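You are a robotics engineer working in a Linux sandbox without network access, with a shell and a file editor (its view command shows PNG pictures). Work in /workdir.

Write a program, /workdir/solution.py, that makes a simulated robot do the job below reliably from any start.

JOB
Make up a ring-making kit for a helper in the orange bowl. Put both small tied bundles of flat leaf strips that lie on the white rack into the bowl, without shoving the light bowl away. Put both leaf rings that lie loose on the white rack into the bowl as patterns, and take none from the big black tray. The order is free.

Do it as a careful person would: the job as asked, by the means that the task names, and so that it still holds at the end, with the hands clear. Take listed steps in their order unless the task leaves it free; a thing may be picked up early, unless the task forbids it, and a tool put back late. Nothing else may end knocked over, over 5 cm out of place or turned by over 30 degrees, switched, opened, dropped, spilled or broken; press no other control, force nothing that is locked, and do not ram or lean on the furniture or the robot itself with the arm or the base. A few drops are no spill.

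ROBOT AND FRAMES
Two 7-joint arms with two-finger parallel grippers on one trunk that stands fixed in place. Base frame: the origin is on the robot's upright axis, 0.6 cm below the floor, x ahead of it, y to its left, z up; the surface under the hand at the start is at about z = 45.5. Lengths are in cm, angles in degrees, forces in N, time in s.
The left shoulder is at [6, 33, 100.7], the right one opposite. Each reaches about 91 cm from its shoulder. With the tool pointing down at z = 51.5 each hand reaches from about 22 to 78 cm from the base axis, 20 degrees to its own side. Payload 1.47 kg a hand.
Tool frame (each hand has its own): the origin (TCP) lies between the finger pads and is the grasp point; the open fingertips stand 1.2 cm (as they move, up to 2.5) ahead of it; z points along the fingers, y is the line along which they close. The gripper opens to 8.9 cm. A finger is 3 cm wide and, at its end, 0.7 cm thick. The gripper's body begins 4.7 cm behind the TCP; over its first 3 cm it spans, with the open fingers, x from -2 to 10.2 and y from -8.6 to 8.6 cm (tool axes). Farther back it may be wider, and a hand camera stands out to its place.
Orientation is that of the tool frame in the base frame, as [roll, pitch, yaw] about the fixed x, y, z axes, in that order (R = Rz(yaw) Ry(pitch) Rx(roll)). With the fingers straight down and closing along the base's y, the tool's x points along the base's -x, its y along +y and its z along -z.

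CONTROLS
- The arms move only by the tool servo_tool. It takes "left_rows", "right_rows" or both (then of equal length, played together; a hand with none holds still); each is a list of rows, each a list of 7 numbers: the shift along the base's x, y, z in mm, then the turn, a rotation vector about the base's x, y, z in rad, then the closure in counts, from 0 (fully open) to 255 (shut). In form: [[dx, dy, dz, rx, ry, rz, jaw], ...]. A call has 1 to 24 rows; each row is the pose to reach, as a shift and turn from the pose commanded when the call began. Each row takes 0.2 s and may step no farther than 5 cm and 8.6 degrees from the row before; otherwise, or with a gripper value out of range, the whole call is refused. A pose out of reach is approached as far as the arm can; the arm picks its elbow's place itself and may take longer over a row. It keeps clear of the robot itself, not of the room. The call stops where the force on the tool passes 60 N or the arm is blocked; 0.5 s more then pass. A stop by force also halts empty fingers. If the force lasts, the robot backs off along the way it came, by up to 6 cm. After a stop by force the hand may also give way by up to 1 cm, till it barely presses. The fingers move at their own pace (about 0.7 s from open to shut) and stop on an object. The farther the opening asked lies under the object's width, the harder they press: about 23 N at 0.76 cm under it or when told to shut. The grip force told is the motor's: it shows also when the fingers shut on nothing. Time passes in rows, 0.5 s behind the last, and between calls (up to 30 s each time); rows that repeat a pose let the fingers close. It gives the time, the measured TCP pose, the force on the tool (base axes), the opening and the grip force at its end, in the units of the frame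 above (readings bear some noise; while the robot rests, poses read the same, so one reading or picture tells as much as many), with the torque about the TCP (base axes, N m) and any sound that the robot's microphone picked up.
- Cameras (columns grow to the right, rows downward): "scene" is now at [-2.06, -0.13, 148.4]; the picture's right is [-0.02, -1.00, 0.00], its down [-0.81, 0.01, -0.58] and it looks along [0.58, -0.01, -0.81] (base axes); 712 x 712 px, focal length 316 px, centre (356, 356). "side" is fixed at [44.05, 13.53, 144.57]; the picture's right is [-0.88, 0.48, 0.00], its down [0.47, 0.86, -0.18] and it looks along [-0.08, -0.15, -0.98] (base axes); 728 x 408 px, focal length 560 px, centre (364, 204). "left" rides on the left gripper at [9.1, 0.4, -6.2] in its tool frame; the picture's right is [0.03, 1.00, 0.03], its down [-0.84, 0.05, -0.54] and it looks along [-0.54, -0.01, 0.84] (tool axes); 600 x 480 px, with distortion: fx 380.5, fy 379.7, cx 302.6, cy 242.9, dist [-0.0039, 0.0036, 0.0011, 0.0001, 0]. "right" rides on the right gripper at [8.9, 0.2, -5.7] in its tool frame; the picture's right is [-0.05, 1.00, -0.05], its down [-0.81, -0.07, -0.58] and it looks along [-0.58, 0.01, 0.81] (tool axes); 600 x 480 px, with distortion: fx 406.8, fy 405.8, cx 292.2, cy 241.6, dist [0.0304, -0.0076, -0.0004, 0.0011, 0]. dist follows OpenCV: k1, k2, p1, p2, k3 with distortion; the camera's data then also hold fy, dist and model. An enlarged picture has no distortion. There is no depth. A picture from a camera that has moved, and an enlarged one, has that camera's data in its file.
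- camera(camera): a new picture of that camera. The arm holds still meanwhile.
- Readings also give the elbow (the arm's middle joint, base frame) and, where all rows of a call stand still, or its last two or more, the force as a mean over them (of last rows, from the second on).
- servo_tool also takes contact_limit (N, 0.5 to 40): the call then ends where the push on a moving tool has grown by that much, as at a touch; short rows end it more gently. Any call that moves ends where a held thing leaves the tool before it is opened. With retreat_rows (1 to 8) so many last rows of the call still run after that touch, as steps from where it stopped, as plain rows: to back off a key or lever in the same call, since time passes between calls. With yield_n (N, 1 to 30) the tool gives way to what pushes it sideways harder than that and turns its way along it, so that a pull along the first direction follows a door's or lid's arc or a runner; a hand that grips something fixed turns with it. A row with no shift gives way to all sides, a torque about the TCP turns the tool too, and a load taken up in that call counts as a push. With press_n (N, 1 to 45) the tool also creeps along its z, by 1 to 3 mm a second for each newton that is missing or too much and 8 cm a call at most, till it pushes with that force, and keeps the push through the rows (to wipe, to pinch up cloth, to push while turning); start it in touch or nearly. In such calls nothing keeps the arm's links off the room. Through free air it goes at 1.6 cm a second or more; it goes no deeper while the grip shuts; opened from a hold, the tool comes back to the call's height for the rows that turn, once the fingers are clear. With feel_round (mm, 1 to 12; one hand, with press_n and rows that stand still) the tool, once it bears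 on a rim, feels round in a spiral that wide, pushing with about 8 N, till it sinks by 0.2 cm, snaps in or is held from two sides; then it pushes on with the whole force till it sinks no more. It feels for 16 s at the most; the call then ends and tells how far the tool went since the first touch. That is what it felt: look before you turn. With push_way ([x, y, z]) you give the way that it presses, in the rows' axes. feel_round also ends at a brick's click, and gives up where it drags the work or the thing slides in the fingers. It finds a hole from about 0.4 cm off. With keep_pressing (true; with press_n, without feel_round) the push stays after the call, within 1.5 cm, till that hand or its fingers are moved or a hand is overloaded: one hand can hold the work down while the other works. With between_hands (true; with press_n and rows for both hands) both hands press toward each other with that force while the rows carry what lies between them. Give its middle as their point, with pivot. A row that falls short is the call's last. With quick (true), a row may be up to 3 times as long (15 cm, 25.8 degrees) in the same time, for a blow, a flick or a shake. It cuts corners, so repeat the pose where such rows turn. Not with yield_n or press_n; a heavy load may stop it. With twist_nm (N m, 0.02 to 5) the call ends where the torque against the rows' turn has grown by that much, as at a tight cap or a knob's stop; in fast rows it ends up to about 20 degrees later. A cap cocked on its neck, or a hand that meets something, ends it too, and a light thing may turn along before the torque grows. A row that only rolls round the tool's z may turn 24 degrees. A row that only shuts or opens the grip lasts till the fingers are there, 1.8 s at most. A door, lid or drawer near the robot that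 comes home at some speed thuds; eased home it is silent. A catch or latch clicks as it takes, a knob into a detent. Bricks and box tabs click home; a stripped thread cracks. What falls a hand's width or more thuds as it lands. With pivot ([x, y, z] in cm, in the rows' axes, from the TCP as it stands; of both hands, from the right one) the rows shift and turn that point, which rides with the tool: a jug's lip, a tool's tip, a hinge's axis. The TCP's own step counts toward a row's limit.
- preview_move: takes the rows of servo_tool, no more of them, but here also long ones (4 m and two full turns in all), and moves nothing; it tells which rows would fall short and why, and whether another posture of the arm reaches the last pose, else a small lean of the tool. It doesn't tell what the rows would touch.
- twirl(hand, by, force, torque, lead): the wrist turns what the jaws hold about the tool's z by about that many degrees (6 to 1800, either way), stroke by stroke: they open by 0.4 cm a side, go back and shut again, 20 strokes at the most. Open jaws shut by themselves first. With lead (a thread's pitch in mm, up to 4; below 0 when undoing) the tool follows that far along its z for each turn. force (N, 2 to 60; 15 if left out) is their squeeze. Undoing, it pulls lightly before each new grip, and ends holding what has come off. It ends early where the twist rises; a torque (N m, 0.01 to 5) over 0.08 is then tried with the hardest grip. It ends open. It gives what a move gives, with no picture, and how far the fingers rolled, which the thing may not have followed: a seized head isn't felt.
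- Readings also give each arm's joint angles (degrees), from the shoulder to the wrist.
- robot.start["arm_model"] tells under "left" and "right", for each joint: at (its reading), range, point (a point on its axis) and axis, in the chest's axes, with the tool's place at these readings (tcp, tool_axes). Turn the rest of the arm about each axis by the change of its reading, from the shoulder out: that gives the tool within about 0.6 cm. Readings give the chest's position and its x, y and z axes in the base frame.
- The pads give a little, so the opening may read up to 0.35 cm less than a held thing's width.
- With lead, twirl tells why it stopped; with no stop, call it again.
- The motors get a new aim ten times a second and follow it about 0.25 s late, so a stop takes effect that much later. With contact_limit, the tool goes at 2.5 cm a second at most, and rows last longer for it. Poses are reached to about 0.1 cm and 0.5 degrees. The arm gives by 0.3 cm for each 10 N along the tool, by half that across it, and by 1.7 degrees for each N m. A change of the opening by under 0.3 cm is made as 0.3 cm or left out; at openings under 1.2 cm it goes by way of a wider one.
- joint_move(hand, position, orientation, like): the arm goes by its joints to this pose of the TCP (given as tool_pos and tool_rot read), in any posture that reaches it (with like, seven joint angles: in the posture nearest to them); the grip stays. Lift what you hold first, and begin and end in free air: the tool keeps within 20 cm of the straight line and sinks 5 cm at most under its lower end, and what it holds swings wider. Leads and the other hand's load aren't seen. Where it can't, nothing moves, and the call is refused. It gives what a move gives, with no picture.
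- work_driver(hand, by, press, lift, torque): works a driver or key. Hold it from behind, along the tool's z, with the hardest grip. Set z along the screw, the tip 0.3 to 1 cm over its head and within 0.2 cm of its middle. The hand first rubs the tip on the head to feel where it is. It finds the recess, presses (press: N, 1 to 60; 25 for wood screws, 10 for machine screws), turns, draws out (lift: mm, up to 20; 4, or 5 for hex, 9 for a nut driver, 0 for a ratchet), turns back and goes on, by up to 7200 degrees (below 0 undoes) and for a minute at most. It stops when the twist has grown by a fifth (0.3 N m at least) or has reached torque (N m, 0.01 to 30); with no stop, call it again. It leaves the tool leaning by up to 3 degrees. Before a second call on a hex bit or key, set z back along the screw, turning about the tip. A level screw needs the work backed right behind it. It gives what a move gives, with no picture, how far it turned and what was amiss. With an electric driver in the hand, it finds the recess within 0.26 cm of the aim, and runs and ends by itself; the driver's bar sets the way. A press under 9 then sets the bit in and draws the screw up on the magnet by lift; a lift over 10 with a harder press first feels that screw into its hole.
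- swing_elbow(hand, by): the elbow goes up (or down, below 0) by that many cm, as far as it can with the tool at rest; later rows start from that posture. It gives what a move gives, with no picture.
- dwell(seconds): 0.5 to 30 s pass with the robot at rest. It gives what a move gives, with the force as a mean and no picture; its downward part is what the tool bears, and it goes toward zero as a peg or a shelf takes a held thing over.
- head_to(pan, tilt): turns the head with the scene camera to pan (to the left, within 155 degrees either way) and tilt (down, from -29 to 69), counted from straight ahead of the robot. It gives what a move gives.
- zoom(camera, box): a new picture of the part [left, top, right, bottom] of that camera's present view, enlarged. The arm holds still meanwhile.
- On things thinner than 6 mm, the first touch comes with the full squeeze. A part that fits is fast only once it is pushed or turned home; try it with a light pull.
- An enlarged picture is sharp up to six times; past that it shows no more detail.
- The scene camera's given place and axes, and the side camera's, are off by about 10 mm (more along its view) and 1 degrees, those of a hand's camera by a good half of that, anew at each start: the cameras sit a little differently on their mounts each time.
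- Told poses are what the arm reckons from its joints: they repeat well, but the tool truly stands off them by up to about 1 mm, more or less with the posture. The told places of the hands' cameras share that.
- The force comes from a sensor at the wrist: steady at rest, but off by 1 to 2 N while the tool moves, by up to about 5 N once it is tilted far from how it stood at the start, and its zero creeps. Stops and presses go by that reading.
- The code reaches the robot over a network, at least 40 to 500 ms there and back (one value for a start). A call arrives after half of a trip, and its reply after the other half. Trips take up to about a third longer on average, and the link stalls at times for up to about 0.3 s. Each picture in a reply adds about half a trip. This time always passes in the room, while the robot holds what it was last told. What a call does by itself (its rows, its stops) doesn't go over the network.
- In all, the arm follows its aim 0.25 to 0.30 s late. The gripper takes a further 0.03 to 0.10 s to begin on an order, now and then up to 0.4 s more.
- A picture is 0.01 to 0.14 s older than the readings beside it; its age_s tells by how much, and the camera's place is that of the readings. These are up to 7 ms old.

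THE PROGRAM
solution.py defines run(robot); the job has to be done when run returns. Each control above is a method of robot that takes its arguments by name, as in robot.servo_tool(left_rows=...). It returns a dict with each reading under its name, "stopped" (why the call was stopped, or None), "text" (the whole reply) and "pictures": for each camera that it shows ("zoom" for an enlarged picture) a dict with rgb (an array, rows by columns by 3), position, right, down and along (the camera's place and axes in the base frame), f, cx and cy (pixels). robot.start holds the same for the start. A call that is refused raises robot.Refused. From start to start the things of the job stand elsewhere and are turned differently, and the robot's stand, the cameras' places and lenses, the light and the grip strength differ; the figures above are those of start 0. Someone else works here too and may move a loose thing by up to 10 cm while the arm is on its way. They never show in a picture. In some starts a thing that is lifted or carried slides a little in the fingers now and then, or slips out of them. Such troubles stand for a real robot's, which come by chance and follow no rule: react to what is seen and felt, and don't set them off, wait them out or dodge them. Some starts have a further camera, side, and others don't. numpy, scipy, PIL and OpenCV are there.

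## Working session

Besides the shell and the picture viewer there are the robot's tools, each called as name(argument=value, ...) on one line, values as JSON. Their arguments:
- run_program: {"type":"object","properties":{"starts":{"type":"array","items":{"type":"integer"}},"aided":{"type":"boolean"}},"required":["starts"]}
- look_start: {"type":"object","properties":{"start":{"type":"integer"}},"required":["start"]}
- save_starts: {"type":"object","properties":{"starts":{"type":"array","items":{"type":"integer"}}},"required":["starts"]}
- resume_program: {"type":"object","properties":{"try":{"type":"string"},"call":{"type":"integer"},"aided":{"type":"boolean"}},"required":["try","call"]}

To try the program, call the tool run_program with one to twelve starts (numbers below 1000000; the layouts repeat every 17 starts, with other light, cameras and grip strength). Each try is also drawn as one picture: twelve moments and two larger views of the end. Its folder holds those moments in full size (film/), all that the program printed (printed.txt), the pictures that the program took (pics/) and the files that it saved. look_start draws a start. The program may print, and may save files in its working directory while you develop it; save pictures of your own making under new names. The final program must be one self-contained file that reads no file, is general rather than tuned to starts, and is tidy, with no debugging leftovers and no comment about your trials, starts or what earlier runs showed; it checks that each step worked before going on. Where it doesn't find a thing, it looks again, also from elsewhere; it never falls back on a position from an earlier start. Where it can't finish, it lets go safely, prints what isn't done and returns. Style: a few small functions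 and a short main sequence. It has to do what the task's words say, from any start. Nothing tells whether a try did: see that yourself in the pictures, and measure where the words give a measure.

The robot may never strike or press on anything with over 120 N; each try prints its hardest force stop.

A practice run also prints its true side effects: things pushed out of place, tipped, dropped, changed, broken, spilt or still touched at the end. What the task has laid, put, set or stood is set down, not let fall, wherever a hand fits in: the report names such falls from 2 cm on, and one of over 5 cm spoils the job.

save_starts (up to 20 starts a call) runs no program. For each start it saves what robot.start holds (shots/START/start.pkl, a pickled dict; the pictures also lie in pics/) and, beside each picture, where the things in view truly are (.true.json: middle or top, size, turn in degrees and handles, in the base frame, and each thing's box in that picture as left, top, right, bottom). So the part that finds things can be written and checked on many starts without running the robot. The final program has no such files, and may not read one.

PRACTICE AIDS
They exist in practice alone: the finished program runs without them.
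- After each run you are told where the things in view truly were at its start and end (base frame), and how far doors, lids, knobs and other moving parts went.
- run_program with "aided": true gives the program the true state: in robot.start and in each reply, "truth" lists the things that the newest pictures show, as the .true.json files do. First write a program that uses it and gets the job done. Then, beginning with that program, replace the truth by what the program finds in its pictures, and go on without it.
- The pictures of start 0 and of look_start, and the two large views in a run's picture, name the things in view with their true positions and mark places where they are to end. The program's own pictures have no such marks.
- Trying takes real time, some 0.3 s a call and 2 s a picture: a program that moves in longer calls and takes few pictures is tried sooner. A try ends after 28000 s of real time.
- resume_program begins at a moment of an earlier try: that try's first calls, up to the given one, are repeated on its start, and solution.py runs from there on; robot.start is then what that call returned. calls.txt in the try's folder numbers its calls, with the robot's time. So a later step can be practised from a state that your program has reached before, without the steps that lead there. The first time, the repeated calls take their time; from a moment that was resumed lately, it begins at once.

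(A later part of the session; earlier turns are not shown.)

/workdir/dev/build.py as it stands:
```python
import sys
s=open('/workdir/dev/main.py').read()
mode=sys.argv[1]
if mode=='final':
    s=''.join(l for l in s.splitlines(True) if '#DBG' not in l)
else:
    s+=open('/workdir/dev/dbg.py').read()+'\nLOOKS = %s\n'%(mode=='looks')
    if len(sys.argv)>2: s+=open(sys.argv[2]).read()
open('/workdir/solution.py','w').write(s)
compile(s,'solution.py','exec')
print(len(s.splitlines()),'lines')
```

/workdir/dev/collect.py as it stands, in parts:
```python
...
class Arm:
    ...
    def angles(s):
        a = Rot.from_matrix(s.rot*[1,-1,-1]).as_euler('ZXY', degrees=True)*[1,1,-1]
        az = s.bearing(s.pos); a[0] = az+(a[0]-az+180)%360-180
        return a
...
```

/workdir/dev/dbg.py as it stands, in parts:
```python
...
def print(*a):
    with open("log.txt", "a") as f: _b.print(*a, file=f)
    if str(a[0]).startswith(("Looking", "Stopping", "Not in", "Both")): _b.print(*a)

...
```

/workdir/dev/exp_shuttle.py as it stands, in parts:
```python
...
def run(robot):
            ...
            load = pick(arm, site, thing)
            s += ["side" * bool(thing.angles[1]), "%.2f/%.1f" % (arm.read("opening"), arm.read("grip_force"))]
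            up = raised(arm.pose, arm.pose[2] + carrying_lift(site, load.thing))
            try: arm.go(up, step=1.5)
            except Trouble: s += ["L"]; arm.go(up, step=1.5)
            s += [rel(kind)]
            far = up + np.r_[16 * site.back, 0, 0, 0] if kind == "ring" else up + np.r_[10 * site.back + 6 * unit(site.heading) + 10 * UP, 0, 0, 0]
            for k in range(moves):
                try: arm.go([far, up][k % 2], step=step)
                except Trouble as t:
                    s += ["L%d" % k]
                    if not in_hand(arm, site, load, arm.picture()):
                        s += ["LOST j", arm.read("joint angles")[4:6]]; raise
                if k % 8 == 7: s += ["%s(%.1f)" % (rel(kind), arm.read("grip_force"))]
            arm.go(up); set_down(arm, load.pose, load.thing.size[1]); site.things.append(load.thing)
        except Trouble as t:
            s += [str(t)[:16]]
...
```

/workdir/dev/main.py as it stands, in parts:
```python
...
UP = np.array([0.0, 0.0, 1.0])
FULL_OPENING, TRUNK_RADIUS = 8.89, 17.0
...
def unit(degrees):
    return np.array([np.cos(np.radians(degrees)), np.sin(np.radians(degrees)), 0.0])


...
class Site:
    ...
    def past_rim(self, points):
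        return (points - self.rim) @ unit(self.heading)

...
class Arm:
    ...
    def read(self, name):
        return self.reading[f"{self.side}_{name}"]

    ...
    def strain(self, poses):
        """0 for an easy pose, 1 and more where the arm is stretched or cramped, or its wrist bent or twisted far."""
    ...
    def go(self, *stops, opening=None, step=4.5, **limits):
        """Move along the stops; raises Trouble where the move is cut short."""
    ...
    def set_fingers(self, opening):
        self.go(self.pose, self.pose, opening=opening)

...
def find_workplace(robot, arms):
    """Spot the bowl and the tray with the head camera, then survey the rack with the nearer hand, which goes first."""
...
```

```bash
cd /workdir; grep -l "^drag" runs/*/log.txt; for f in $(grep -l "^drag" runs/*/log.txt | tail -8); do echo == $f; grep -A8 "^drag" $f | cut -c1-210 | head -30; done
```

```text
runs/016_start17/log.txt
runs/016_start19/log.txt
runs/023_start39/log.txt
runs/037_start41/log.txt
runs/043_start41/log.txt
runs/044_start49/log.txt
== runs/016_start17/log.txt
drag [1.3 4.8 0. ] room [0. 1. 2. 3. 4. 5.] offset [210.    0.7]
  #93 t148 l [  37.7   -4.4   63.9 -150.     0.     0. ] err 0.05 [  9  54  38 115 -62  35 -59] F [-0.5, 0.2, -0.1] open 8.88 0.1 
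bowl now None
close look #94 bundle [37.26 -5.17 46.86] [10.  0.  0.] score 0.93 err [-0.34 -0.07 -0.04] yaw 9.0 tilt 0
  #95 t150 l [  37.7   -4.4   64.  -150.     0.1   -0.3] err 0.05 [  9  54  38 115 -62  35 -59] F [-0.6, 0.4, -0.1] open 0.0 22.6 
  #96 t156 l [  37.7   -4.4   50.9 -150.     0.     0. ] err 0.06 [ 18  73  27 100 -71  27 -54] F [-0.5, 0.1, 0.4] open 0.0 22.7 
  #97 t158 l [  37.7   -4.4   50.9 -150.     0.     0. ] err 0.34 [ 19  73  26 100 -72  27 -54] F [0.0, 0.6, 4.1] open 0.0 22.4 
  #98 t161 l [  39.1    0.4   50.6 -150.4    0.1   -0.2] err 0.13 [ 14  70  23 105 -74  23 -55] F [-0.4, -1.0, 4.5] open 0.0 21.9 
Looking again: the bundle had to be drawn into the open
== runs/016_start19/log.txt
drag [0. 5. 0.] room [-1.6 -0.6  0.4  1.4  2.4  3.4] offset [90.   1.4]
  #112 t164 r [ 53.2 -13.6  62.7  90.    0.    0. ] err 0.04 [ 37  48 -13 114  27  21 -87] F [-0.3, -0.2, -0.3] open 8.89 0.0 
bowl now None
close look #113 ring [ 53.23 -14.99  45.31] [124.  90.   0.] score 0.87 err [0.03 0.01 0.01] yaw -144.0 tilt 90
  #114 t166 r [ 53.2 -13.6  62.7  90.   -0.2   0.1] err 0.05 [ 37  48 -13 114  27  21 -87] F [-0.1, -0.2, -0.1] open 0.0 23.0 
  #115 t172 r [ 53.2 -13.6  49.7  90.    0.    0. ] err 0.05 [ 32  70  -7  99  29  14 -89] F [0.1, -0.1, -0.3] open 0.0 22.4 
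  #116 t174 r [ 53.2 -13.6  49.7  90.    0.    0. ] err 0.66 [ 32  71  -7  98  29  14 -88] F [0.7, -1.1, 2.5] open 0.0 22.1 
  #117 t176 r [53.3 -8.6 49.1 90.  -0.1 -0.1] err 0.60 [ 38  74  -8  91  28  17 -82] F [-0.4, -0.2, -0.2] open 0.0 22.6 
Looking again: the ring had to be drawn into the open
--
drag [2.5 4.3 0. ] room [-0.1  0.7  1.6  2.5  3.3  3.4] offset [90.  0.]
  #142 t207 r [ 54.5 -13.6  62.7  90.    0.    0. ] err 0.10 [ 39  50 -16 110  30  24 -89] F [0.0, 0.0, 0.0] open 8.89 0.1 
bowl now None
close look #143 ring [ 54.59 -13.74  45.31] [145.  90.   0.] score 0.90 err [0.19 0.16 0.01] yaw -129.0 tilt 90
  #144 t208 r [ 54.5 -13.6  62.7  90.3   0.   -0.2] err 0.02 [ 39  50 -16 110  30  24 -89] F [-0.1, 0.1, 0.0] open 0.0 23.0 
  #145 t214 r [ 54.5 -13.6  49.7  90.    0.    0. ] err 0.02 [ 34  71  -9  95  33  16 -91] F [0.4, -0.2, 0.0] open 0.0 22.7 
  #146 t216 r [ 54.5 -13.6  49.7  90.    0.    0. ] err 0.61 [ 33  72  -9  95  33  16 -91] F [0.1, -0.2, 1.0] open 0.0 22.5 
  #147 t219 r [57.  -9.3 49.1 90.   0.   0. ] err 0.40 [ 37  77 -12  83  30  23 -84] F [0.1, 0.3, 0.0] open 0.0 22.2 
Looking again: the ring had to be drawn into the open
== runs/023_start39/log.txt
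drag [1.3 4.8 0. ] room [1.5 2.5 3.5 4.5 5.4 6.4] offset [75.  0.]
  #135 t270 r [36.5 -8.7 56.2 75.   0.   0. ] err 0.05 [ 51  51  -2 128  60   2 -85] F [0.0, 0.1, -0.3] open 8.89 0.0 
bowl now None
close look #137 bundle [36.55 -8.61 39.32] [177.   0.   0.] score 0.92 err [-0.05  0.09  0.12] yaw -5.0 tilt 0
  #138 t275 r [36.5 -8.7 56.2 74.8  0.  -0.1] err 0.00 [ 51  51  -2 128  60   2 -85] F [0.0, -0.1, -0.3] open 0.0 20.8 
  #139 t281 r [36.5 -8.7 43.2 75.   0.   0. ] err 0.08 [ 40  76   7 108  56  -8 -88] F [0.1, -0.1, -0.1] open 0.0 21.0 
  #140 t283 r [36.5 -8.7 43.2 75.   0.   0. ] err 0.53 [ 40  78   7 107  55  -8 -88] F [-0.7, -0.3, 5.1] open 0.0 22.0 
  #141 t287 r [37.8 -3.9 42.7 74.7  0.   0. ] err 0.10 [ 52  78  -2 100  55   2 -78] F [-0.3, -0.7, 5.7] open 0.0 22.2 
Looking again: the bundle had to be drawn into the open
== runs/037_start41/log.txt
drag [0. 5. 0.] room [-0.6  0.4  1.4  2.4  3.4  4.4] offset [180.    0.7]
  #199 t351 l [  55.8   -2.6   61.8 -180.     0.     0. ] err 0.10 [  16   65   25   83  -37   40 -124] F [0.4, -0.3, 0.3] open 8.89 0.1 
bowl now None
close look #201 ring [55.84 -3.27 44.36] [79. 90.  0.] score 0.93 err [ 0.14  0.13 -0.14] yaw -99.0 tilt 90
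  #202 t356 l [  55.9   -2.7   61.7 -179.8   -0.3    0.1] err 0.01 [  16   65   25   83  -37   40 -124] F [0.3, -0.4, 0.3] open 0.0 18.9 
  #203 t362 l [  55.8   -2.6   48.8 -180.     0.     0. ] err 0.10 [  20   86   21   65  -38   35 -125] F [0.0, -0.2, 0.6] open 0.0 19.6 
  #204 t364 l [  55.8   -2.6   48.8 -180.     0.     0. ] err 0.10 [  20   86   21   65  -38   36 -126] F [0.0, -0.4, 1.2] open 0.0 18.9 
  #205 t367 l [  55.9    2.3   48.7 -180.3    0.1    0. ] err 0.53 [  15   83   19   74  -40   30 -126] F [0.2, -0.5, 0.2] open 0.0 19.0 
Looking again: the ring had to be drawn into the open
== runs/043_start41/log.txt
drag [0. 5. 0.] room [-0.6  0.4  1.4  2.4  3.4  4.4] offset [180.    0.7]
  #38 t269 l [  55.8   -2.6   61.8 -180.     0.     0. ] err 0.20 [  33   61    4   85   -6   35 -141] F [0.0, -0.6, 0.4] open 8.89 0.1 
bowl now None
close look #40 ring [55.82 -3.29 44.36] [79. 90.  0.] score 0.93 err [ 0.02  0.11 -0.14] yaw -99.0 tilt 90
  #41 t273 l [  55.9   -2.8   61.8 -179.9   -0.1   -0. ] err 0.00 [  33   61    4   85   -6   34 -141] F [0.2, -0.8, 0.3] open 0.0 17.6 
  #42 t279 l [  55.8   -2.6   48.8 -180.     0.     0. ] err 0.02 [  33   83    3   67   -6   30 -141] F [0.8, -0.5, 1.0] open 0.0 17.6 
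  #43 t281 l [  55.8   -2.6   48.8 -180.     0.     0. ] err 0.17 [  33   83    3   67   -6   30 -142] F [0.5, -0.7, 1.0] open 0.0 17.3 
  #44 t284 l [  55.8    2.4   48.6 -180.4   -0.1    0. ] err 0.52 [  29   80    3   76   -8   24 -144] F [0.1, -0.4, 0.3] open 0.0 17.3 
Looking again: the ring had to be drawn into the open
--
drag [0. 5. 0.] room [0.7 1.7 2.7 3.7 4.7 5.7] offset [225.   0.]
  #80 t346 l [  55.9   -2.1   61.8 -135.     0.     0. ] err 0.15 [  41   60   -7   86   10   34 -106] F [0.0, -0.4, 0.2] open 8.86 0.0 
bowl now None
close look #82 ring [55.85 -2.02 44.38] [83. 90.  0.] score 0.97 err [ 0.05 -0.02 -0.02] yaw -97.0 tilt 90
  #83 t350 l [  55.9   -2.2   61.8 -135.1    0.    -0.2] err 0.11 [  41   61   -7   86   10   34 -106] F [-0.2, -0.4, 0.4] open 0.0 19.6 
  #84 t356 l [  55.9   -2.1   48.8 -135.     0.     0. ] err 0.16 [  39   82   -5   68   10   30 -106] F [0.3, -0.5, 0.1] open 0.0 19.6 
  #85 t358 l [  55.9   -2.1   48.8 -135.     0.     0. ] err 0.25 [  39   83   -5   67   10   30 -105] F [0.6, -1.1, 1.8] open 0.0 19.6 
  #86 t361 l [  56.     2.9   48.6 -135.    -0.    -0.2] err 0.06 [  35   79   -4   78   10   24 -110] F [0.3, -0.3, 0.6] open 0.0 19.5 
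Looking again: the ring had to be drawn into the open
== runs/044_start49/log.txt
drag [-0. -5.  0.] room [0.7 1.7 2.7 3.7 4.6 5.3] offset [150.   0.]
  #288 t476 r [ 35.2  -4.6  62.8 150.    0.    0. ] err 0.13 [ 30  39   8 134 -36   9 -78] F [-0.3, 0.1, 0.1] open 8.87 0.0 
bowl now [40.2   6.89 50.86]
close look #290 bundle [34.97 -4.63 45.78] [167.   0.   0.] score 0.91 err [-0.43 -0.13 -0.32] yaw -13.0 tilt 0
  #291 t480 r [ 35.2  -4.7  62.8 150.    0.3  -0.2] err 0.01 [ 30  39   8 134 -36   9 -78] F [-0.2, 0.0, 0.1] open 0.0 22.1 
  #292 t486 r [ 35.2  -4.6  49.8 150.    0.    0. ] err 0.06 [ 40  64  -2 119 -38  -4 -73] F [-0.2, 0.2, 0.1] open 0.0 22.1 
  #293 t488 r [ 35.2  -4.6  49.8 150.    0.    0. ] err 0.05 [ 40  64  -2 119 -38  -4 -73] F [0.1, -0.8, 5.9] open 0.0 22.2 
  #294 t491 r [ 35.2  -9.6  49.8 150.   -0.1   0.1] err 0.23 [ 39  63  -7 125 -41 -10 -74] F [-2.0, 2.9, 7.8] open 0.0 22.7 
Looking again: the bundle had to be drawn into the open
--
drag [1.3 4.8 0. ] room [-0.3  0.7  1.7  2.7  3.7  4.7] offset [75.  0.]
  #364 t601 r [ 40.3 -19.7  62.8  75.    0.    0. ] err 0.03 [ 12  36   3 142 -34   3 -27] F [-0.2, -0.2, 0.2] open 8.84 0.0 
bowl now None
close look #366 bundle [ 40.37 -19.75  45.78] [165.   0.   0.] score 0.92 err [-0.23  0.05 -0.32] yaw -17.0 tilt 0
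  #367 t605 r [ 40.3 -19.7  62.8  74.8   0.2  -0. ] err 0.00 [ 12  36   3 142 -34   3 -27] F [0.1, -0.1, 0.0] open 0.0 20.8 
  #368 t612 r [ 40.3 -19.7  49.8  75.    0.    0. ] err 0.09 [ 22  63  -7 127 -32 -12 -24] F [0.1, 0.0, 0.2] open 0.0 19.9 stopped in row 3 (right hand): the force on the tool changed by as much as was asked; t
Looking again: stopped in row 3 (right hand): the force on the tool changed by as much as was asked; the commanded pose now lies on the row's line, as far along as the tool got
  #369 t614 r [ 40.3 -19.8  68.5  75.1  -0.1   0.1] err 0.12 [  2  24  14 147 -29  11 -32] F [-0.2, -0.1, 0.1] open 0.0 20.5 
  #370 t617 r [ 49.2   6.8  73.8 127.2   1.4  30.2] err 0.13 [ -8  61  52  96 -20  46 -86] F [0.3, -0.3, -0.1] open 8.87 0.0 
--
drag [1.3 4.8 0. ] room [-0.3  0.7  1.7  2.6  3.6  4.6] offset [105.    1.4]
  #404 t670 r [ 40.7 -18.3  62.8 105.    0.    0. ] err 0.17 [ -1  38  14 138 -59  10 -36] F [-0.1, 0.1, 0.4] open 8.87 0.0 
bowl now None
close look #406 bundle [ 40.1  -19.79  45.78] [164.   0.   0.] score 0.92 err [-0.5   0.01 -0.32] yaw -17.0 tilt 0
  #407 t674 r [ 40.7 -18.4  62.9 105.   -0.1  -0.1] err 0.00 [ -1  38  14 138 -59  10 -36] F [0.0, 0.0, 0.2] open 0.0 22.9 
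  #408 t680 r [ 40.7 -18.3  49.8 105.    0.    0. ] err 0.05 [ 21  64  -8 119 -70  -8 -18] F [-1.0, -0.2, 3.5] open 0.0 23.5 
  #409 t682 r [ 40.7 -18.3  49.8 105.    0.    0. ] err 0.08 [ 21  64  -8 118 -70  -7 -18] F [-0.7, -0.6, 5.8] open 0.0 22.3 
  #410 t685 r [ 42.  -13.4  49.8 105.   -0.1  -0.1] err 0.34 [ 17  65   2 114 -65   2 -22] F [-0.1, 0.0, 0.3] open 0.0 23.2 
Looking again: the bundle had to be drawn into the open
--
```

```bash
cd /workdir; cat > dev/exp_drag.py <<'EOF'


def run(robot):
    arms = [Arm(robot, "left"), Arm(robot, "right")]
    site = find_workplace(robot, arms); arm = arms[0]
    things = sorted((t for t in site.things if t.kind == "bundle"), key=lambda t: abs(site.past_rim(t.centre) + 9))
    thing = things[0]
    _b.print([(t.kind, t.centre.round(1), t.angles.round(), site.past_rim(t.centre).round(1)) for t in site.things])
    def truth(near):
        t = robot.camera(camera=arm.side)["truth"]
        return min((u for u in t if u["name"] == "fresh strip bundle"), key=lambda u: np.linalg.norm(u["centre"] - near))
    home = thing.centre.copy(); c = home; yaw = thing.angles[0]
    h0 = min((thing.angles[0] + 90, thing.angles[0] - 90), key=lambda h: arm.strain(np.r_[c + 4 * UP, h, 0, 0]))
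    arm.go(np.r_[c + 16 * UP, h0, 0, 0.], opening=FULL_OPENING); u = truth(c); arm.set_fingers(0)
    other = things[1].centre
    mid = home + 1.5 * (home - other) / np.linalg.norm(home - other)
    for method, push, offset, skew in TRIALS:
        c = np.array(u["centre"]); d = unit(u["yaw"] + 90)
        if d @ (mid - c) < 0: d = -d
        pose = np.r_[np.r_[c[:2], u["foot_top_z"][1] + 2.75] + offset * d, h0 + skew, 0, 0]
        s = [method, push, offset, skew]
        arm.go(pose + [0, 0, 2, 0, 0, 0])
        try:
            arm.go(pose, contact_limit=4); arm.go(*6 * [pose], press_n=push)
            z0 = arm.pose[2]; s += ["F0", arm.read("wrist_force")[2]]
            goal = arm.pose + np.r_[3.5 * d, 0, 0, 0]
            if method == "press": arm.go(goal, step=0.5, press_n=push)
            else: arm.go(goal, step=0.25, contact_limit=2 * push)
        except Trouble as t: s += ["STOP", str(t)[:70]]
        s += ["F", arm.read("wrist_force"), "sunk %.2f" % (z0 - arm.pose[2])]
        arm.go(np.r_[arm.pose[:2], c[2] + 12, arm.pose[3:]])
        u = truth(c + 2 * d)
        _b.print(*s, "moved %.1f" % ((u["centre"] - c) @ d), "tilt", u["tilt"], "yaw", u["yaw"], u["foot_top_z"])

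TRIALS = [(m, p, o, k) for o, k in ((0, 0), (1.4, 0), (1.4, 25)) for m, p in (("press", 5), ("press", 5), ("level", 5), ("level", 5), ("level", 9), ("level", 9))]
EOF
python3 dev/build.py dbg dev/exp_drag.py
```

```text
1301 lines
```

run_program(starts=[135,49,39], aided=true)

```text
start 135: the program ran to its end; ended at 227 s after 147 calls; force stops 4, the hardest at 60 N; side effects: none; picture: runs/067_start135/film.png
truly, at the start (base frame, cm): fresh strip bundle middle [34.7, -10.9, 45.8], turned -5.0 degrees; orange bowl middle [35.3, 12.7, 47.6], turned -101.0 degrees; fresh strip bundle middle [47.3, -5.5, 45.8], turned 4.0 degrees; leaf ring middle [51.2, -13.5, 46.2], turned -110.0 degrees; leaf ring middle [65.0, -10.5, 46.3], turned -91.0 degrees; leaf ring middle [39.6, -29.9, 53.3], turned 4.0 degrees; leaf ring middle [37.8, -37.0, 54.2], turned -162.0 degrees; leaf ring middle [45.5, -36.5, 52.3], turned 168.0 degrees; leaf ring middle [44.8, -24.6, 51.9], turned 172.0 degrees; leaf strip middle [65.5, 15.5, 56.1], turned -70.0 degrees; leaf ring middle [39.7, -24.9, 50.9], turned 65.0 degrees; leaf ring middle [36.8, -32.5, 50.8], turned -147.0 degrees; leaf ring middle [53.4, -36.7, 52.7], turned -7.0 degrees; leaf ring middle [42.7, -27.3, 49.8], turned 21.0 degrees; leaf ring middle [41.6, -33.2, 49.9], turned 9.0 degrees; leaf ring middle [48.4, -27.3, 50.1], turned 41.0 degrees
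truly, at the end (base frame, cm): fresh strip bundle middle [36.7, -9.7, 45.8], turned 0.0 degrees; orange bowl middle [35.3, 12.7, 47.6], turned -101.0 degrees; fresh strip bundle middle [47.3, -5.0, 45.8], turned 1.0 degrees; leaf ring middle [51.2, -13.5, 46.2], turned -110.0 degrees; leaf ring middle [65.0, -10.5, 46.3], turned -91.0 degrees; leaf ring middle [41.0, -22.4, 48.8], turned -119.0 degrees; leaf ring middle [34.6, -23.1, 48.7], turned 117.0 degrees; leaf ring middle [30.9, -23.1, 48.0], turned 61.0 degrees; leaf ring middle [39.4, -25.7, 50.9], turned 66.0 degrees; leaf ring middle [45.6, -23.1, 48.6], turned -137.0 degrees; leaf ring middle [44.6, -25.2, 51.8], turned 172.0 degrees; leaf ring middle [37.6, -25.6, 46.6], turned 0.0 degrees; leaf strip middle [52.9, 0.9, 45.1], turned 10.0 degrees; leaf ring middle [26.2, -24.4, 48.8], turned -176.0 degrees; leaf ring middle [32.6, -27.7, 50.3], turned -151.0 degrees; leaf ring middle [33.4, -26.4, 46.7], turned -101.0 degrees
[('ring', array([ 65. , -10.6,  46.1]), array([-12.,   0.,   0.]), np.float64(-6.8)), ('ring', array([ 51.2, -13.6,  46.1]), array([-20.,   0.,   0.]), np.float64(-3.8)), ('bundle', array([ 34.6, -10.9,  45.7]), array([176.,   0.,   0.]), np.float64(-6.5)), ('bundle', array([47.2, -5.5, 45.7]), array([5., 0., 0.]), np.float64(-11.9))]
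press 5 0 0 F0 5.1 F [-0.4, 1.4, 3.7] sunk -0.01 moved 2.0 tilt 0 yaw -6.0 [44.5, 47.1]
press 5 0 0 F0 5.4 F [-0.6, -2.8, 5.5] sunk 0.00 moved 2.3 tilt 0 yaw -8.0 [44.5, 47.1]
level 5 0 0 F0 4.9 STOP stopped in row 7 (right hand): the force on the tool passed its limit  F [0.0, 0.0, 0.6] sunk -0.04 moved 0.9 tilt 0 yaw -9.0 [44.5, 47.1]
level 5 0 0 F0 5.5 F [0.9, 1.9, 5.1] sunk 0.00 moved 2.4 tilt 0 yaw -10.0 [44.5, 47.1]
level 9 0 0 F0 9.4 F [-0.8, -4.2, 10.1] sunk 0.01 moved 2.7 tilt 0 yaw -7.0 [44.5, 47.1]
level 9 0 0 F0 9.7 STOP stopped in row 15 (right hand): the force on the tool passed its limit F [-1.2, -1.5, 3.9] sunk -0.06 moved 2.1 tilt 0 yaw -7.0 [44.5, 47.1]
press 5 1.4 0 F0 5.4 F [-0.8, 0.7, 3.8] sunk -0.18 moved 1.3 tilt 0 yaw -7.0 [44.5, 47.1]
press 5 1.4 0 F0 4.7 F [0.0, -0.2, 0.2] sunk 0.17 moved 0.9 tilt 0 yaw -7.0 [44.5, 47.1]
level 5 1.4 0 F0 5.8 F [0.2, 2.5, 4.9] sunk -0.02 moved 3.0 tilt 0 yaw -8.0 [44.5, 47.1]
level 5 1.4 0 F0 5.3 STOP stopped in row 4 (right hand): the force on the tool passed its limit  F [-0.1, 0.6, 2.3] sunk -0.05 moved 0.0 tilt 0 yaw -8.0 [44.5, 47.1]
level 9 1.4 0 F0 9.3 F [-1.1, -4.1, 11.3] sunk 0.02 moved 2.7 tilt 0 yaw -1.0 [44.5, 47.1]
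level 9 1.4 0 F0 9.0 F [0.0, -4.1, 10.3] sunk 0.02 moved 2.9 tilt 0 yaw -1.0 [44.5, 47.1]
press 5 1.4 25 F0 5.4 STOP stopped in row 6 (right hand): the force on the tool passed its limit  F [-0.4, 0.3, 1.0] sunk -0.03 moved 1.0 tilt 0 yaw -1.0 [44.5, 47.1]
press 5 1.4 25 F0 5.0 F [-0.1, -0.6, 8.5] sunk -0.14 moved 1.6 tilt 0 yaw -1.0 [44.5, 47.1]
level 5 1.4 25 F0 5.7 F [0.3, 1.5, 5.7] sunk -0.02 moved 3.0 tilt 0 yaw -1.0 [44.5, 47.1]
level 5 1.4 25 F0 6.3 STOP stopped in row 7 (right hand): the force on the tool changed by as muc F [0.1, -0.6, 4.5] sunk -0.03 moved 0.9 tilt 0 yaw -3.0 [44.5, 47.1]
level 9 1.4 25 F0 7.1 F [-0.9, 1.9, 10.4] sunk -0.07 moved 1.7 tilt 0 yaw -2.0 [44.5, 47.1]
level 9 1.4 25 F0 8.7 F [-1.0, 0.4, 12.6] sunk -0.18 moved 1.9 tilt 0 yaw 0.0 [44.5, 47.1]

start 49: the program ran to its end; ended at 253 s after 147 calls; force stops 4, the hardest at 60 N; side effects: none; picture: runs/067_start49/film.png
truly, at the start (base frame, cm): fresh strip bundle middle [36.8, -14.4, 46.1], turned -16.0 degrees; orange bowl middle [40.3, 7.0, 47.9], turned -80.0 degrees; fresh strip bundle middle [37.0, -6.4, 46.1], turned 1.0 degrees; leaf ring middle [52.9, -15.5, 46.6], turned -93.0 degrees; leaf ring middle [67.3, -18.3, 46.6], turned -96.0 degrees; leaf ring middle [39.9, -35.2, 53.6], turned -1.0 degrees; leaf ring middle [45.6, -30.4, 52.2], turned 166.0 degrees; leaf ring middle [37.4, -42.2, 54.5], turned -167.0 degrees; leaf ring middle [45.2, -42.4, 52.6], turned 163.0 degrees; leaf ring middle [40.5, -30.3, 51.2], turned 59.0 degrees; leaf strip middle [66.8, 8.0, 56.4], turned -127.0 degrees; leaf ring middle [49.0, -33.5, 50.4], turned 35.0 degrees; leaf ring middle [43.3, -32.9, 50.1], turned 16.0 degrees; leaf ring middle [53.0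, -43.4, 53.0], turned -13.0 degrees; leaf strip middle [70.2, 7.7, 56.8], turned -75.0 degrees; leaf strip middle [71.1, 14.9, 56.6], turned -90.0 degrees
truly, at the end (base frame, cm): fresh strip bundle middle [37.7, -14.2, 46.1], turned -17.0 degrees; orange bowl middle [40.3, 7.0, 47.9], turned -80.0 degrees; fresh strip bundle middle [37.0, -6.4, 46.1], turned 1.0 degrees; leaf ring middle [52.9, -15.5, 46.6], turned -93.0 degrees; leaf ring middle [67.3, -18.3, 46.6], turned -96.0 degrees; leaf ring middle [35.6, -27.5, 48.9], turned 110.0 degrees; leaf ring middle [42.0, -27.6, 48.3], turned -157.0 degrees; leaf ring middle [31.8, -27.3, 46.8], turned 58.0 degrees; leaf ring middle [39.7, -31.1, 50.3], turned 59.0 degrees; leaf ring middle [46.6, -28.8, 48.6], turned -152.0 degrees; leaf ring middle [45.2, -30.9, 51.7], turned 163.0 degrees; leaf ring middle [27.9, -27.8, 48.7], turned 179.0 degrees; leaf ring middle [38.1, -30.7, 46.9], turned -11.0 degrees; leaf ring middle [33.1, -32.2, 50.6], turned -157.0 degrees; leaf ring middle [34.1, -30.8, 47.0], turned -107.0 degrees; leaf ring middle [30.1, -30.6, 46.8], turned -26.0 degrees
[('ring', array([ 52.9, -15.6,  46.2]), array([6., 0., 0.]), np.float64(-8.3)), ('ring', array([ 67.3, -18.5,  46.2]), array([-7.,  0.,  0.]), np.float64(-7.5)), ('bundle', array([ 36.6, -14.5,  45.8]), array([165.,   0.,   0.]), np.float64(-7.2)), ('bundle', array([36.9, -6.5, 45.8]), array([1., 0., 0.]), np.float64(-15.1))]
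press 5 0 0 F0 6.0 F [0.0, 2.4, 5.0] sunk -0.02 moved 1.8 tilt 0 yaw -16.0 [44.8, 47.5]
press 5 0 0 F0 4.7 F [-0.8, -2.5, 4.7] sunk 0.02 moved 2.0 tilt 0 yaw -17.0 [44.8, 47.5]
level 5 0 0 F0 4.4 F [1.3, 2.0, 4.4] sunk 0.00 moved 3.2 tilt 0 yaw -17.0 [44.8, 47.5]
level 5 0 0 F0 4.7 F [-1.4, -2.7, 6.1] sunk 0.03 moved 2.3 tilt 0 yaw -17.0 [44.8, 47.5]
level 9 0 0 F0 8.8 F [1.4, 3.9, 8.7] sunk 0.01 moved 3.3 tilt 0 yaw -17.0 [44.8, 47.5]
level 9 0 0 F0 9.5 STOP stopped in row 11 (right hand): the force on the tool passed its limit F [0.1, 1.1, 2.1] sunk -0.09 moved 1.5 tilt 0 yaw -17.0 [44.8, 47.5]
press 5 1.4 0 F0 5.6 F [0.0, -0.1, -0.1] sunk 0.15 moved 1.2 tilt 0 yaw -17.0 [44.8, 47.5]
press 5 1.4 0 F0 6.0 STOP stopped in row 6 (right hand): the force on the tool passed its limit  F [-0.5, -0.8, 2.2] sunk -0.08 moved 1.0 tilt 0 yaw -17.0 [44.8, 47.5]
level 5 1.4 0 F0 5.2 STOP stopped in row 5 (right hand): the force on the tool passed its limit  F [-0.3, -1.0, 2.8] sunk -0.04 moved 0.3 tilt 0 yaw -17.0 [44.8, 47.5]
level 5 1.4 0 F0 6.1 STOP stopped in row 5 (right hand): the force on the tool changed by as muc F [0.4, -0.4, 4.3] sunk -0.04 moved 0.6 tilt 0 yaw -17.0 [44.8, 47.5]
level 9 1.4 0 F0 9.3 F [1.6, 3.5, 6.7] sunk -0.03 moved 3.0 tilt 0 yaw -17.0 [44.8, 47.5]
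level 9 1.4 0 F0 9.3 STOP stopped in row 6 (right hand): the force on the tool passed its limit  F [-0.5, 0.0, 2.1] sunk -0.08 moved 0.4 tilt 0 yaw -17.0 [44.8, 47.5]
press 5 1.4 25 F0 5.9 F [0.7, 0.4, 2.4] sunk -0.07 moved 0.9 tilt 0 yaw -17.0 [44.8, 47.5]
press 5 1.4 25 F0 5.7 F [0.5, 0.1, 1.6] sunk -0.09 moved 0.6 tilt 0 yaw -17.0 [44.8, 47.5]
level 5 1.4 25 F0 6.2 STOP stopped in row 11 (right hand): the force on the tool changed by as mu F [-0.7, -1.4, 3.9] sunk -0.02 moved 1.3 tilt 0 yaw -17.0 [44.8, 47.5]
level 5 1.4 25 F0 5.5 F [0.9, 1.7, 5.3] sunk -0.01 moved 3.0 tilt 0 yaw -17.0 [44.8, 47.5]
level 9 1.4 25 F0 9.1 STOP stopped in row 10 (right hand): the force on the tool changed by as mu F [0.0, 0.0, 5.9] sunk -0.04 moved 1.8 tilt 0 yaw -17.0 [44.8, 47.5]
level 9 1.4 25 F0 8.4 F [-1.2, -4.7, 10.1] sunk -0.05 moved 2.9 tilt 0 yaw -17.0 [44.8, 47.5]

start 39: the program ran to its end; ended at 294 s after 147 calls; force stops 2, the hardest at 60 N; side effects: none; picture: runs/067_start39/film.png
truly, at the start (base frame, cm): fresh strip bundle middle [36.6, -8.7, 39.2], turned -5.0 degrees; orange bowl middle [36.2, 13.0, 40.9], turned -80.0 degrees; fresh strip bundle middle [35.9, -0.5, 39.2], turned 176.0 degrees; leaf ring middle [48.3, -5.8, 39.5], turned -81.0 degrees; leaf ring middle [62.9, -6.0, 39.6], turned -92.0 degrees; leaf ring middle [40.6, -23.6, 45.7], turned 5.0 degrees; leaf ring middle [39.2, -29.9, 46.5], turned -161.0 degrees; leaf ring middle [45.1, -18.8, 44.5], turned 173.0 degrees; leaf ring middle [29.9, -24.3, 46.3], turned -140.0 degrees; leaf ring middle [40.7, -19.3, 43.6], turned 66.0 degrees; leaf ring middle [45.9, -29.3, 44.8], turned 169.0 degrees; leaf ring middle [38.2, -25.9, 43.6], turned -146.0 degrees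; leaf strip middle [59.7, 16.4, 48.5], turned -121.0 degrees; leaf ring middle [43.4, -21.3, 42.7], turned 22.0 degrees; leaf ring middle [38.8, -22.5, 42.5], turned 31.0 degrees; leaf ring middle [34.6, -21.0, 43.1], turned -151.0 degrees
truly, at the end (base frame, cm): fresh strip bundle middle [36.6, -8.7, 39.2], turned -5.0 degrees; orange bowl middle [38.4, 14.9, 40.9], turned -83.0 degrees; fresh strip bundle middle [37.4, 2.5, 39.2], turned 176.0 degrees; leaf ring middle [48.3, -5.8, 39.5], turned -81.0 degrees; leaf ring middle [62.9, -6.0, 39.6], turned -92.0 degrees; leaf strip middle [51.9, 3.6, 38.4], turned 11.0 degrees; leaf strip middle [52.8, 4.9, 38.2], turned 2.0 degrees; leaf strip middle [53.7, 5.2, 38.8], turned 8.0 degrees; leaf ring middle [42.0, -16.4, 41.8], turned -118.0 degrees; leaf ring middle [36.5, -16.9, 41.8], turned 115.0 degrees; leaf ring middle [33.2, -17.0, 41.4], turned 56.0 degrees; leaf ring middle [46.0, -17.0, 41.6], turned -136.0 degrees; leaf ring middle [40.7, -19.3, 43.6], turned 66.0 degrees; leaf strip middle [56.6, 18.4, 46.1], turned -88.0 degrees; leaf ring middle [45.1, -18.8, 44.5], turned 173.0 degrees; leaf strip middle [59.6, 2.5, 38.9], turned -31.0 degrees
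[('ring', array([48.2, -5.8, 39.6]), array([-3.,  0.,  0.]), np.float64(-6.6)), ('ring', array([62.9, -6. , 39.5]), array([9., 0., 0.]), np.float64(-6.6)), ('bundle', array([36.5, -8.7, 39.3]), array([176.,   0.,   0.]), np.float64(-3.5)), ('bundle', array([35.8, -0.5, 39.3]), array([176.,   0.,   0.]), np.float64(-11.6))]
press 5 0 0 F0 5.1 F [-0.5, -2.2, 5.6] sunk -0.01 moved 3.2 tilt 0 yaw 174.0 [38.0, 40.4]
press 5 0 0 F0 6.5 F [0.4, 1.2, 5.1] sunk -0.05 moved 2.2 tilt 0 yaw 174.0 [38.0, 40.4]
level 5 0 0 F0 4.9 F [-0.6, -1.6, 5.1] sunk 0.00 moved 3.6 tilt 0 yaw 174.0 [38.0, 40.4]
level 5 0 0 F0 5.3 F [-0.2, 1.0, 4.6] sunk -0.01 moved 3.1 tilt 0 yaw 174.0 [38.0, 40.4]
level 9 0 0 F0 10.4 STOP stopped in row 4 (right hand): the force on the tool passed its limit  F [-0.4, -0.4, 2.0] sunk -0.11 moved 0.2 tilt 0 yaw 174.0 [38.0, 40.4]
level 9 0 0 F0 8.3 F [-0.1, -2.3, 7.7] sunk 0.02 moved 3.4 tilt 0 yaw 174.0 [38.0, 40.4]
press 5 1.4 0 F0 5.7 F [0.2, 0.2, 4.9] sunk 0.01 moved 3.2 tilt 0 yaw 176.0 [38.0, 40.4]
press 5 1.4 0 F0 4.8 F [0.3, 0.5, 4.7] sunk 0.02 moved 3.2 tilt 0 yaw 175.0 [38.0, 40.4]
level 5 1.4 0 F0 4.8 F [-0.1, -0.9, 5.6] sunk 0.02 moved 2.9 tilt 0 yaw 175.0 [38.0, 40.4]
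level 5 1.4 0 F0 4.8 STOP stopped in row 9 (right hand): the force on the tool passed its limit  F [-0.9, -0.1, 1.7] sunk -0.02 moved 1.7 tilt 0 yaw 176.0 [38.0, 40.4]
level 9 1.4 0 F0 9.5 F [0.2, 2.2, 8.4] sunk -0.03 moved 3.3 tilt 0 yaw 178.0 [38.0, 40.4]
level 9 1.4 0 F0 9.7 F [0.3, -1.4, 8.6] sunk -0.01 moved 3.5 tilt 0 yaw 179.0 [38.0, 40.4]
press 5 1.4 25 F0 6.9 F [-0.2, 1.4, 4.1] sunk -0.05 moved 3.4 tilt 0 yaw 179.0 [38.0, 40.4]
press 5 1.4 25 F0 4.8 F [0.1, -1.8, 6.4] sunk 0.05 moved 3.1 tilt 0 yaw 179.0 [38.0, 40.4]
level 5 1.4 25 F0 4.7 F [0.0, 1.4, 4.5] sunk -0.03 moved 3.3 tilt 0 yaw 176.0 [38.0, 40.4]
level 5 1.4 25 F0 4.2 F [-0.4, -1.7, 5.5] sunk -0.01 moved 3.2 tilt 0 yaw 176.0 [38.0, 40.4]
level 9 1.4 25 F0 8.7 F [0.5, 2.5, 7.8] sunk -0.02 moved 3.2 tilt 0 yaw 176.0 [38.0, 40.4]
level 9 1.4 25 F0 7.8 F [0.2, -0.4, 7.0] sunk -0.02 moved 3.5 tilt 0 yaw 176.0 [38.0, 40.4]
```

```bash
cd /workdir; python3 - <<'EOF'
s=open('dev/exp_drag.py').read()
s=s.replace("for method, push, offset, skew in TRIALS:","for method, push, offset, skew, opening, step in TRIALS:")
s=s.replace("s = [method, push, offset, skew]","s = [method, push, offset, skew, 'open', opening, 'step', step]")
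s=s.replace("arm.go(pose + [0, 0, 2, 0, 0, 0])","arm.set_fingers(opening); arm.go(pose + [0, 0, 2, 0, 0, 0])")
s=s.replace("step=0.5, press_n","step=step, press_n").replace("step=0.25, contact_limit=2 * push","step=step")
s=s.replace('str(t)[:70]','str(t)[11:17], "HARD" * ("passed" in str(t))')
s=s.replace(', "tilt", u["tilt"], "yaw", u["yaw"], u["foot_top_z"])',')')
s=s.replace('''    _b.print([(t.kind, t.centre.round(1), t.angles.round(), site.past_rim(t.centre).round(1)) for t in site.things])\n''','')
s=s.replace('s += ["F", arm.read("wrist_force"), "sunk %.2f" % (z0 - arm.pose[2])]','s += ["F", arm.read("wrist_force")[2]]')
s=s[:s.index("TRIALS = ")]+'''TRIALS = [(m, p, o, 0, g, st) for m, p, g, st in (("level", 5, 2.5, 0.25), ("level", 2.5, 0, 0.25), ("level", 2.5, 2.5, 0.25), ("level", 5, 2.5, 1.2)) for o in (0, 0, 0.7, 0.7, 1.4, 1.4)]\n'''
open('dev/exp_drag.py','w').write(s)
EOF
python3 dev/build.py dbg dev/exp_drag.py
```

```text
1300 lines
```

run_program(starts=[135,49], aided=true)

```text
start 135: the program ran to its end; ended at 316 s after 207 calls; force stops 0; side effects: none; picture: runs/068_start135/film.png
truly, at the start (base frame, cm): fresh strip bundle middle [34.7, -10.9, 45.8], turned -5.0 degrees; orange bowl middle [35.3, 12.7, 47.6], turned -101.0 degrees; fresh strip bundle middle [47.3, -5.5, 45.8], turned 4.0 degrees; leaf ring middle [51.2, -13.5, 46.2], turned -110.0 degrees; leaf ring middle [65.0, -10.5, 46.3], turned -91.0 degrees; leaf ring middle [39.6, -29.9, 53.3], turned 4.0 degrees; leaf ring middle [37.8, -37.0, 54.2], turned -162.0 degrees; leaf ring middle [45.5, -36.5, 52.3], turned 168.0 degrees; leaf ring middle [44.8, -24.6, 51.9], turned 172.0 degrees; leaf strip middle [65.5, 15.5, 56.1], turned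 -70.0 degrees; leaf ring middle [39.7, -24.9, 50.9], turned 65.0 degrees; leaf ring middle [36.8, -32.5, 50.8], turned -147.0 degrees; leaf ring middle [53.4, -36.7, 52.7], turned -7.0 degrees; leaf ring middle [42.7, -27.3, 49.8], turned 21.0 degrees; leaf ring middle [41.6, -33.2, 49.9], turned 9.0 degrees; leaf ring middle [48.4, -27.3, 50.1], turned 41.0 degrees
truly, at the end (base frame, cm): fresh strip bundle middle [34.6, -11.3, 45.8], turned -8.0 degrees; orange bowl middle [33.2, 6.7, 47.6], turned -101.0 degrees; fresh strip bundle middle [48.4, -3.1, 45.8], turned 7.0 degrees; leaf ring middle [51.2, -13.5, 46.2], turned -110.0 degrees; leaf ring middle [65.1, -10.5, 46.3], turned -87.0 degrees; leaf strip middle [52.8, 1.5, 45.1], turned 5.0 degrees; leaf strip middle [54.0, 2.4, 44.8], turned 1.0 degrees; leaf ring middle [52.3, -22.0, 49.6], turned 89.0 degrees; leaf strip middle [55.0, 3.1, 45.3], turned 4.0 degrees; leaf strip middle [60.2, -12.0, 44.6], turned -13.0 degrees; leaf ring middle [45.9, -22.4, 48.6], turned -137.0 degrees; leaf ring middle [41.2, -21.7, 48.9], turned -119.0 degrees; leaf ring middle [44.8, -24.6, 51.9], turned 172.0 degrees; leaf strip middle [61.3, -1.2, 44.9], turned -25.0 degrees; leaf ring middle [48.9, -24.0, 46.5], turned -4.0 degrees; leaf strip middle [61.6, 2.6, 45.3], turned -3.0 degrees
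level 5 0 0 open 2.5 step 0.25 F0 4.5 F 6.0 moved 2.9
level 5 0 0 open 2.5 step 0.25 F0 5.3 F 4.3 moved 3.3
level 5 0.7 0 open 2.5 step 0.25 F0 5.7 F 3.9 moved 2.7
level 5 0.7 0 open 2.5 step 0.25 F0 5.0 F 3.9 moved 3.1
level 5 1.4 0 open 2.5 step 0.25 F0 4.6 F 5.8 moved 2.7
level 5 1.4 0 open 2.5 step 0.25 F0 5.0 F 3.6 moved 3.2
level 2.5 0 0 open 0 step 0.25 F0 2.4 F 2.9 moved 3.2
level 2.5 0 0 open 0 step 0.25 F0 3.3 F 3.3 moved 3.2
level 2.5 0.7 0 open 0 step 0.25 F0 2.9 F 3.6 moved 3.0
level 2.5 0.7 0 open 0 step 0.25 F0 1.9 F 3.0 moved 3.2
level 2.5 1.4 0 open 0 step 0.25 F0 1.4 F 0.7 moved 0.1
level 2.5 1.4 0 open 0 step 0.25 F0 2.2 F 4.3 moved 3.0
level 2.5 0 0 open 2.5 step 0.25 F0 2.7 F 3.5 moved 3.3
level 2.5 0 0 open 2.5 step 0.25 F0 2.7 F 3.7 moved 2.7
level 2.5 0.7 0 open 2.5 step 0.25 F0 2.6 F 3.7 moved 3.3
level 2.5 0.7 0 open 2.5 step 0.25 F0 2.3 F 4.5 moved 3.1
level 2.5 1.4 0 open 2.5 step 0.25 F0 2.4 F 3.2 moved 1.6
level 2.5 1.4 0 open 2.5 step 0.25 F0 2.4 F 2.9 moved 2.7
level 5 0 0 open 2.5 step 1.2 F0 6.0 F 5.6 moved 2.4
level 5 0 0 open 2.5 step 1.2 F0 3.5 F 6.1 moved 2.4
level 5 0.7 0 open 2.5 step 1.2 F0 5.2 F 4.3 moved 3.3
level 5 0.7 0 open 2.5 step 1.2 F0 4.4 F 8.1 moved 1.7
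level 5 1.4 0 open 2.5 step 1.2 F0 4.9 F 6.6 moved 2.9
level 5 1.4 0 open 2.5 step 1.2 F0 5.1 F 1.0 moved 0.7

start 49: the simulator could not run this start; take another
```

```bash
cd /workdir; ls runs/068_start49 2>/dev/null; python3 - <<'EOF'
s=open('dev/exp_drag.py').read()
s=s.replace("else: arm.go(goal, step=step)","else: arm.go(goal, step=step, contact_limit=8)")
s=s[:s.index("TRIALS = ")]+'''TRIALS = [(m, p, o, k, g, st) for m, p, g, st in (("level", 3.5, 2.5, 0.25), ("level", 3, 0, 0.25)) for o, k in ((0, 0), (0, 0), (0.7, 0), (0.7, 0), (1.4, 0), (1.4, 0), (0, 30), (0, 30), (1.4, 25), (1.4, 25))]\n'''
open('dev/exp_drag.py','w').write(s)
EOF
python3 dev/build.py dbg dev/exp_drag.py
```

```text
1300 lines
```

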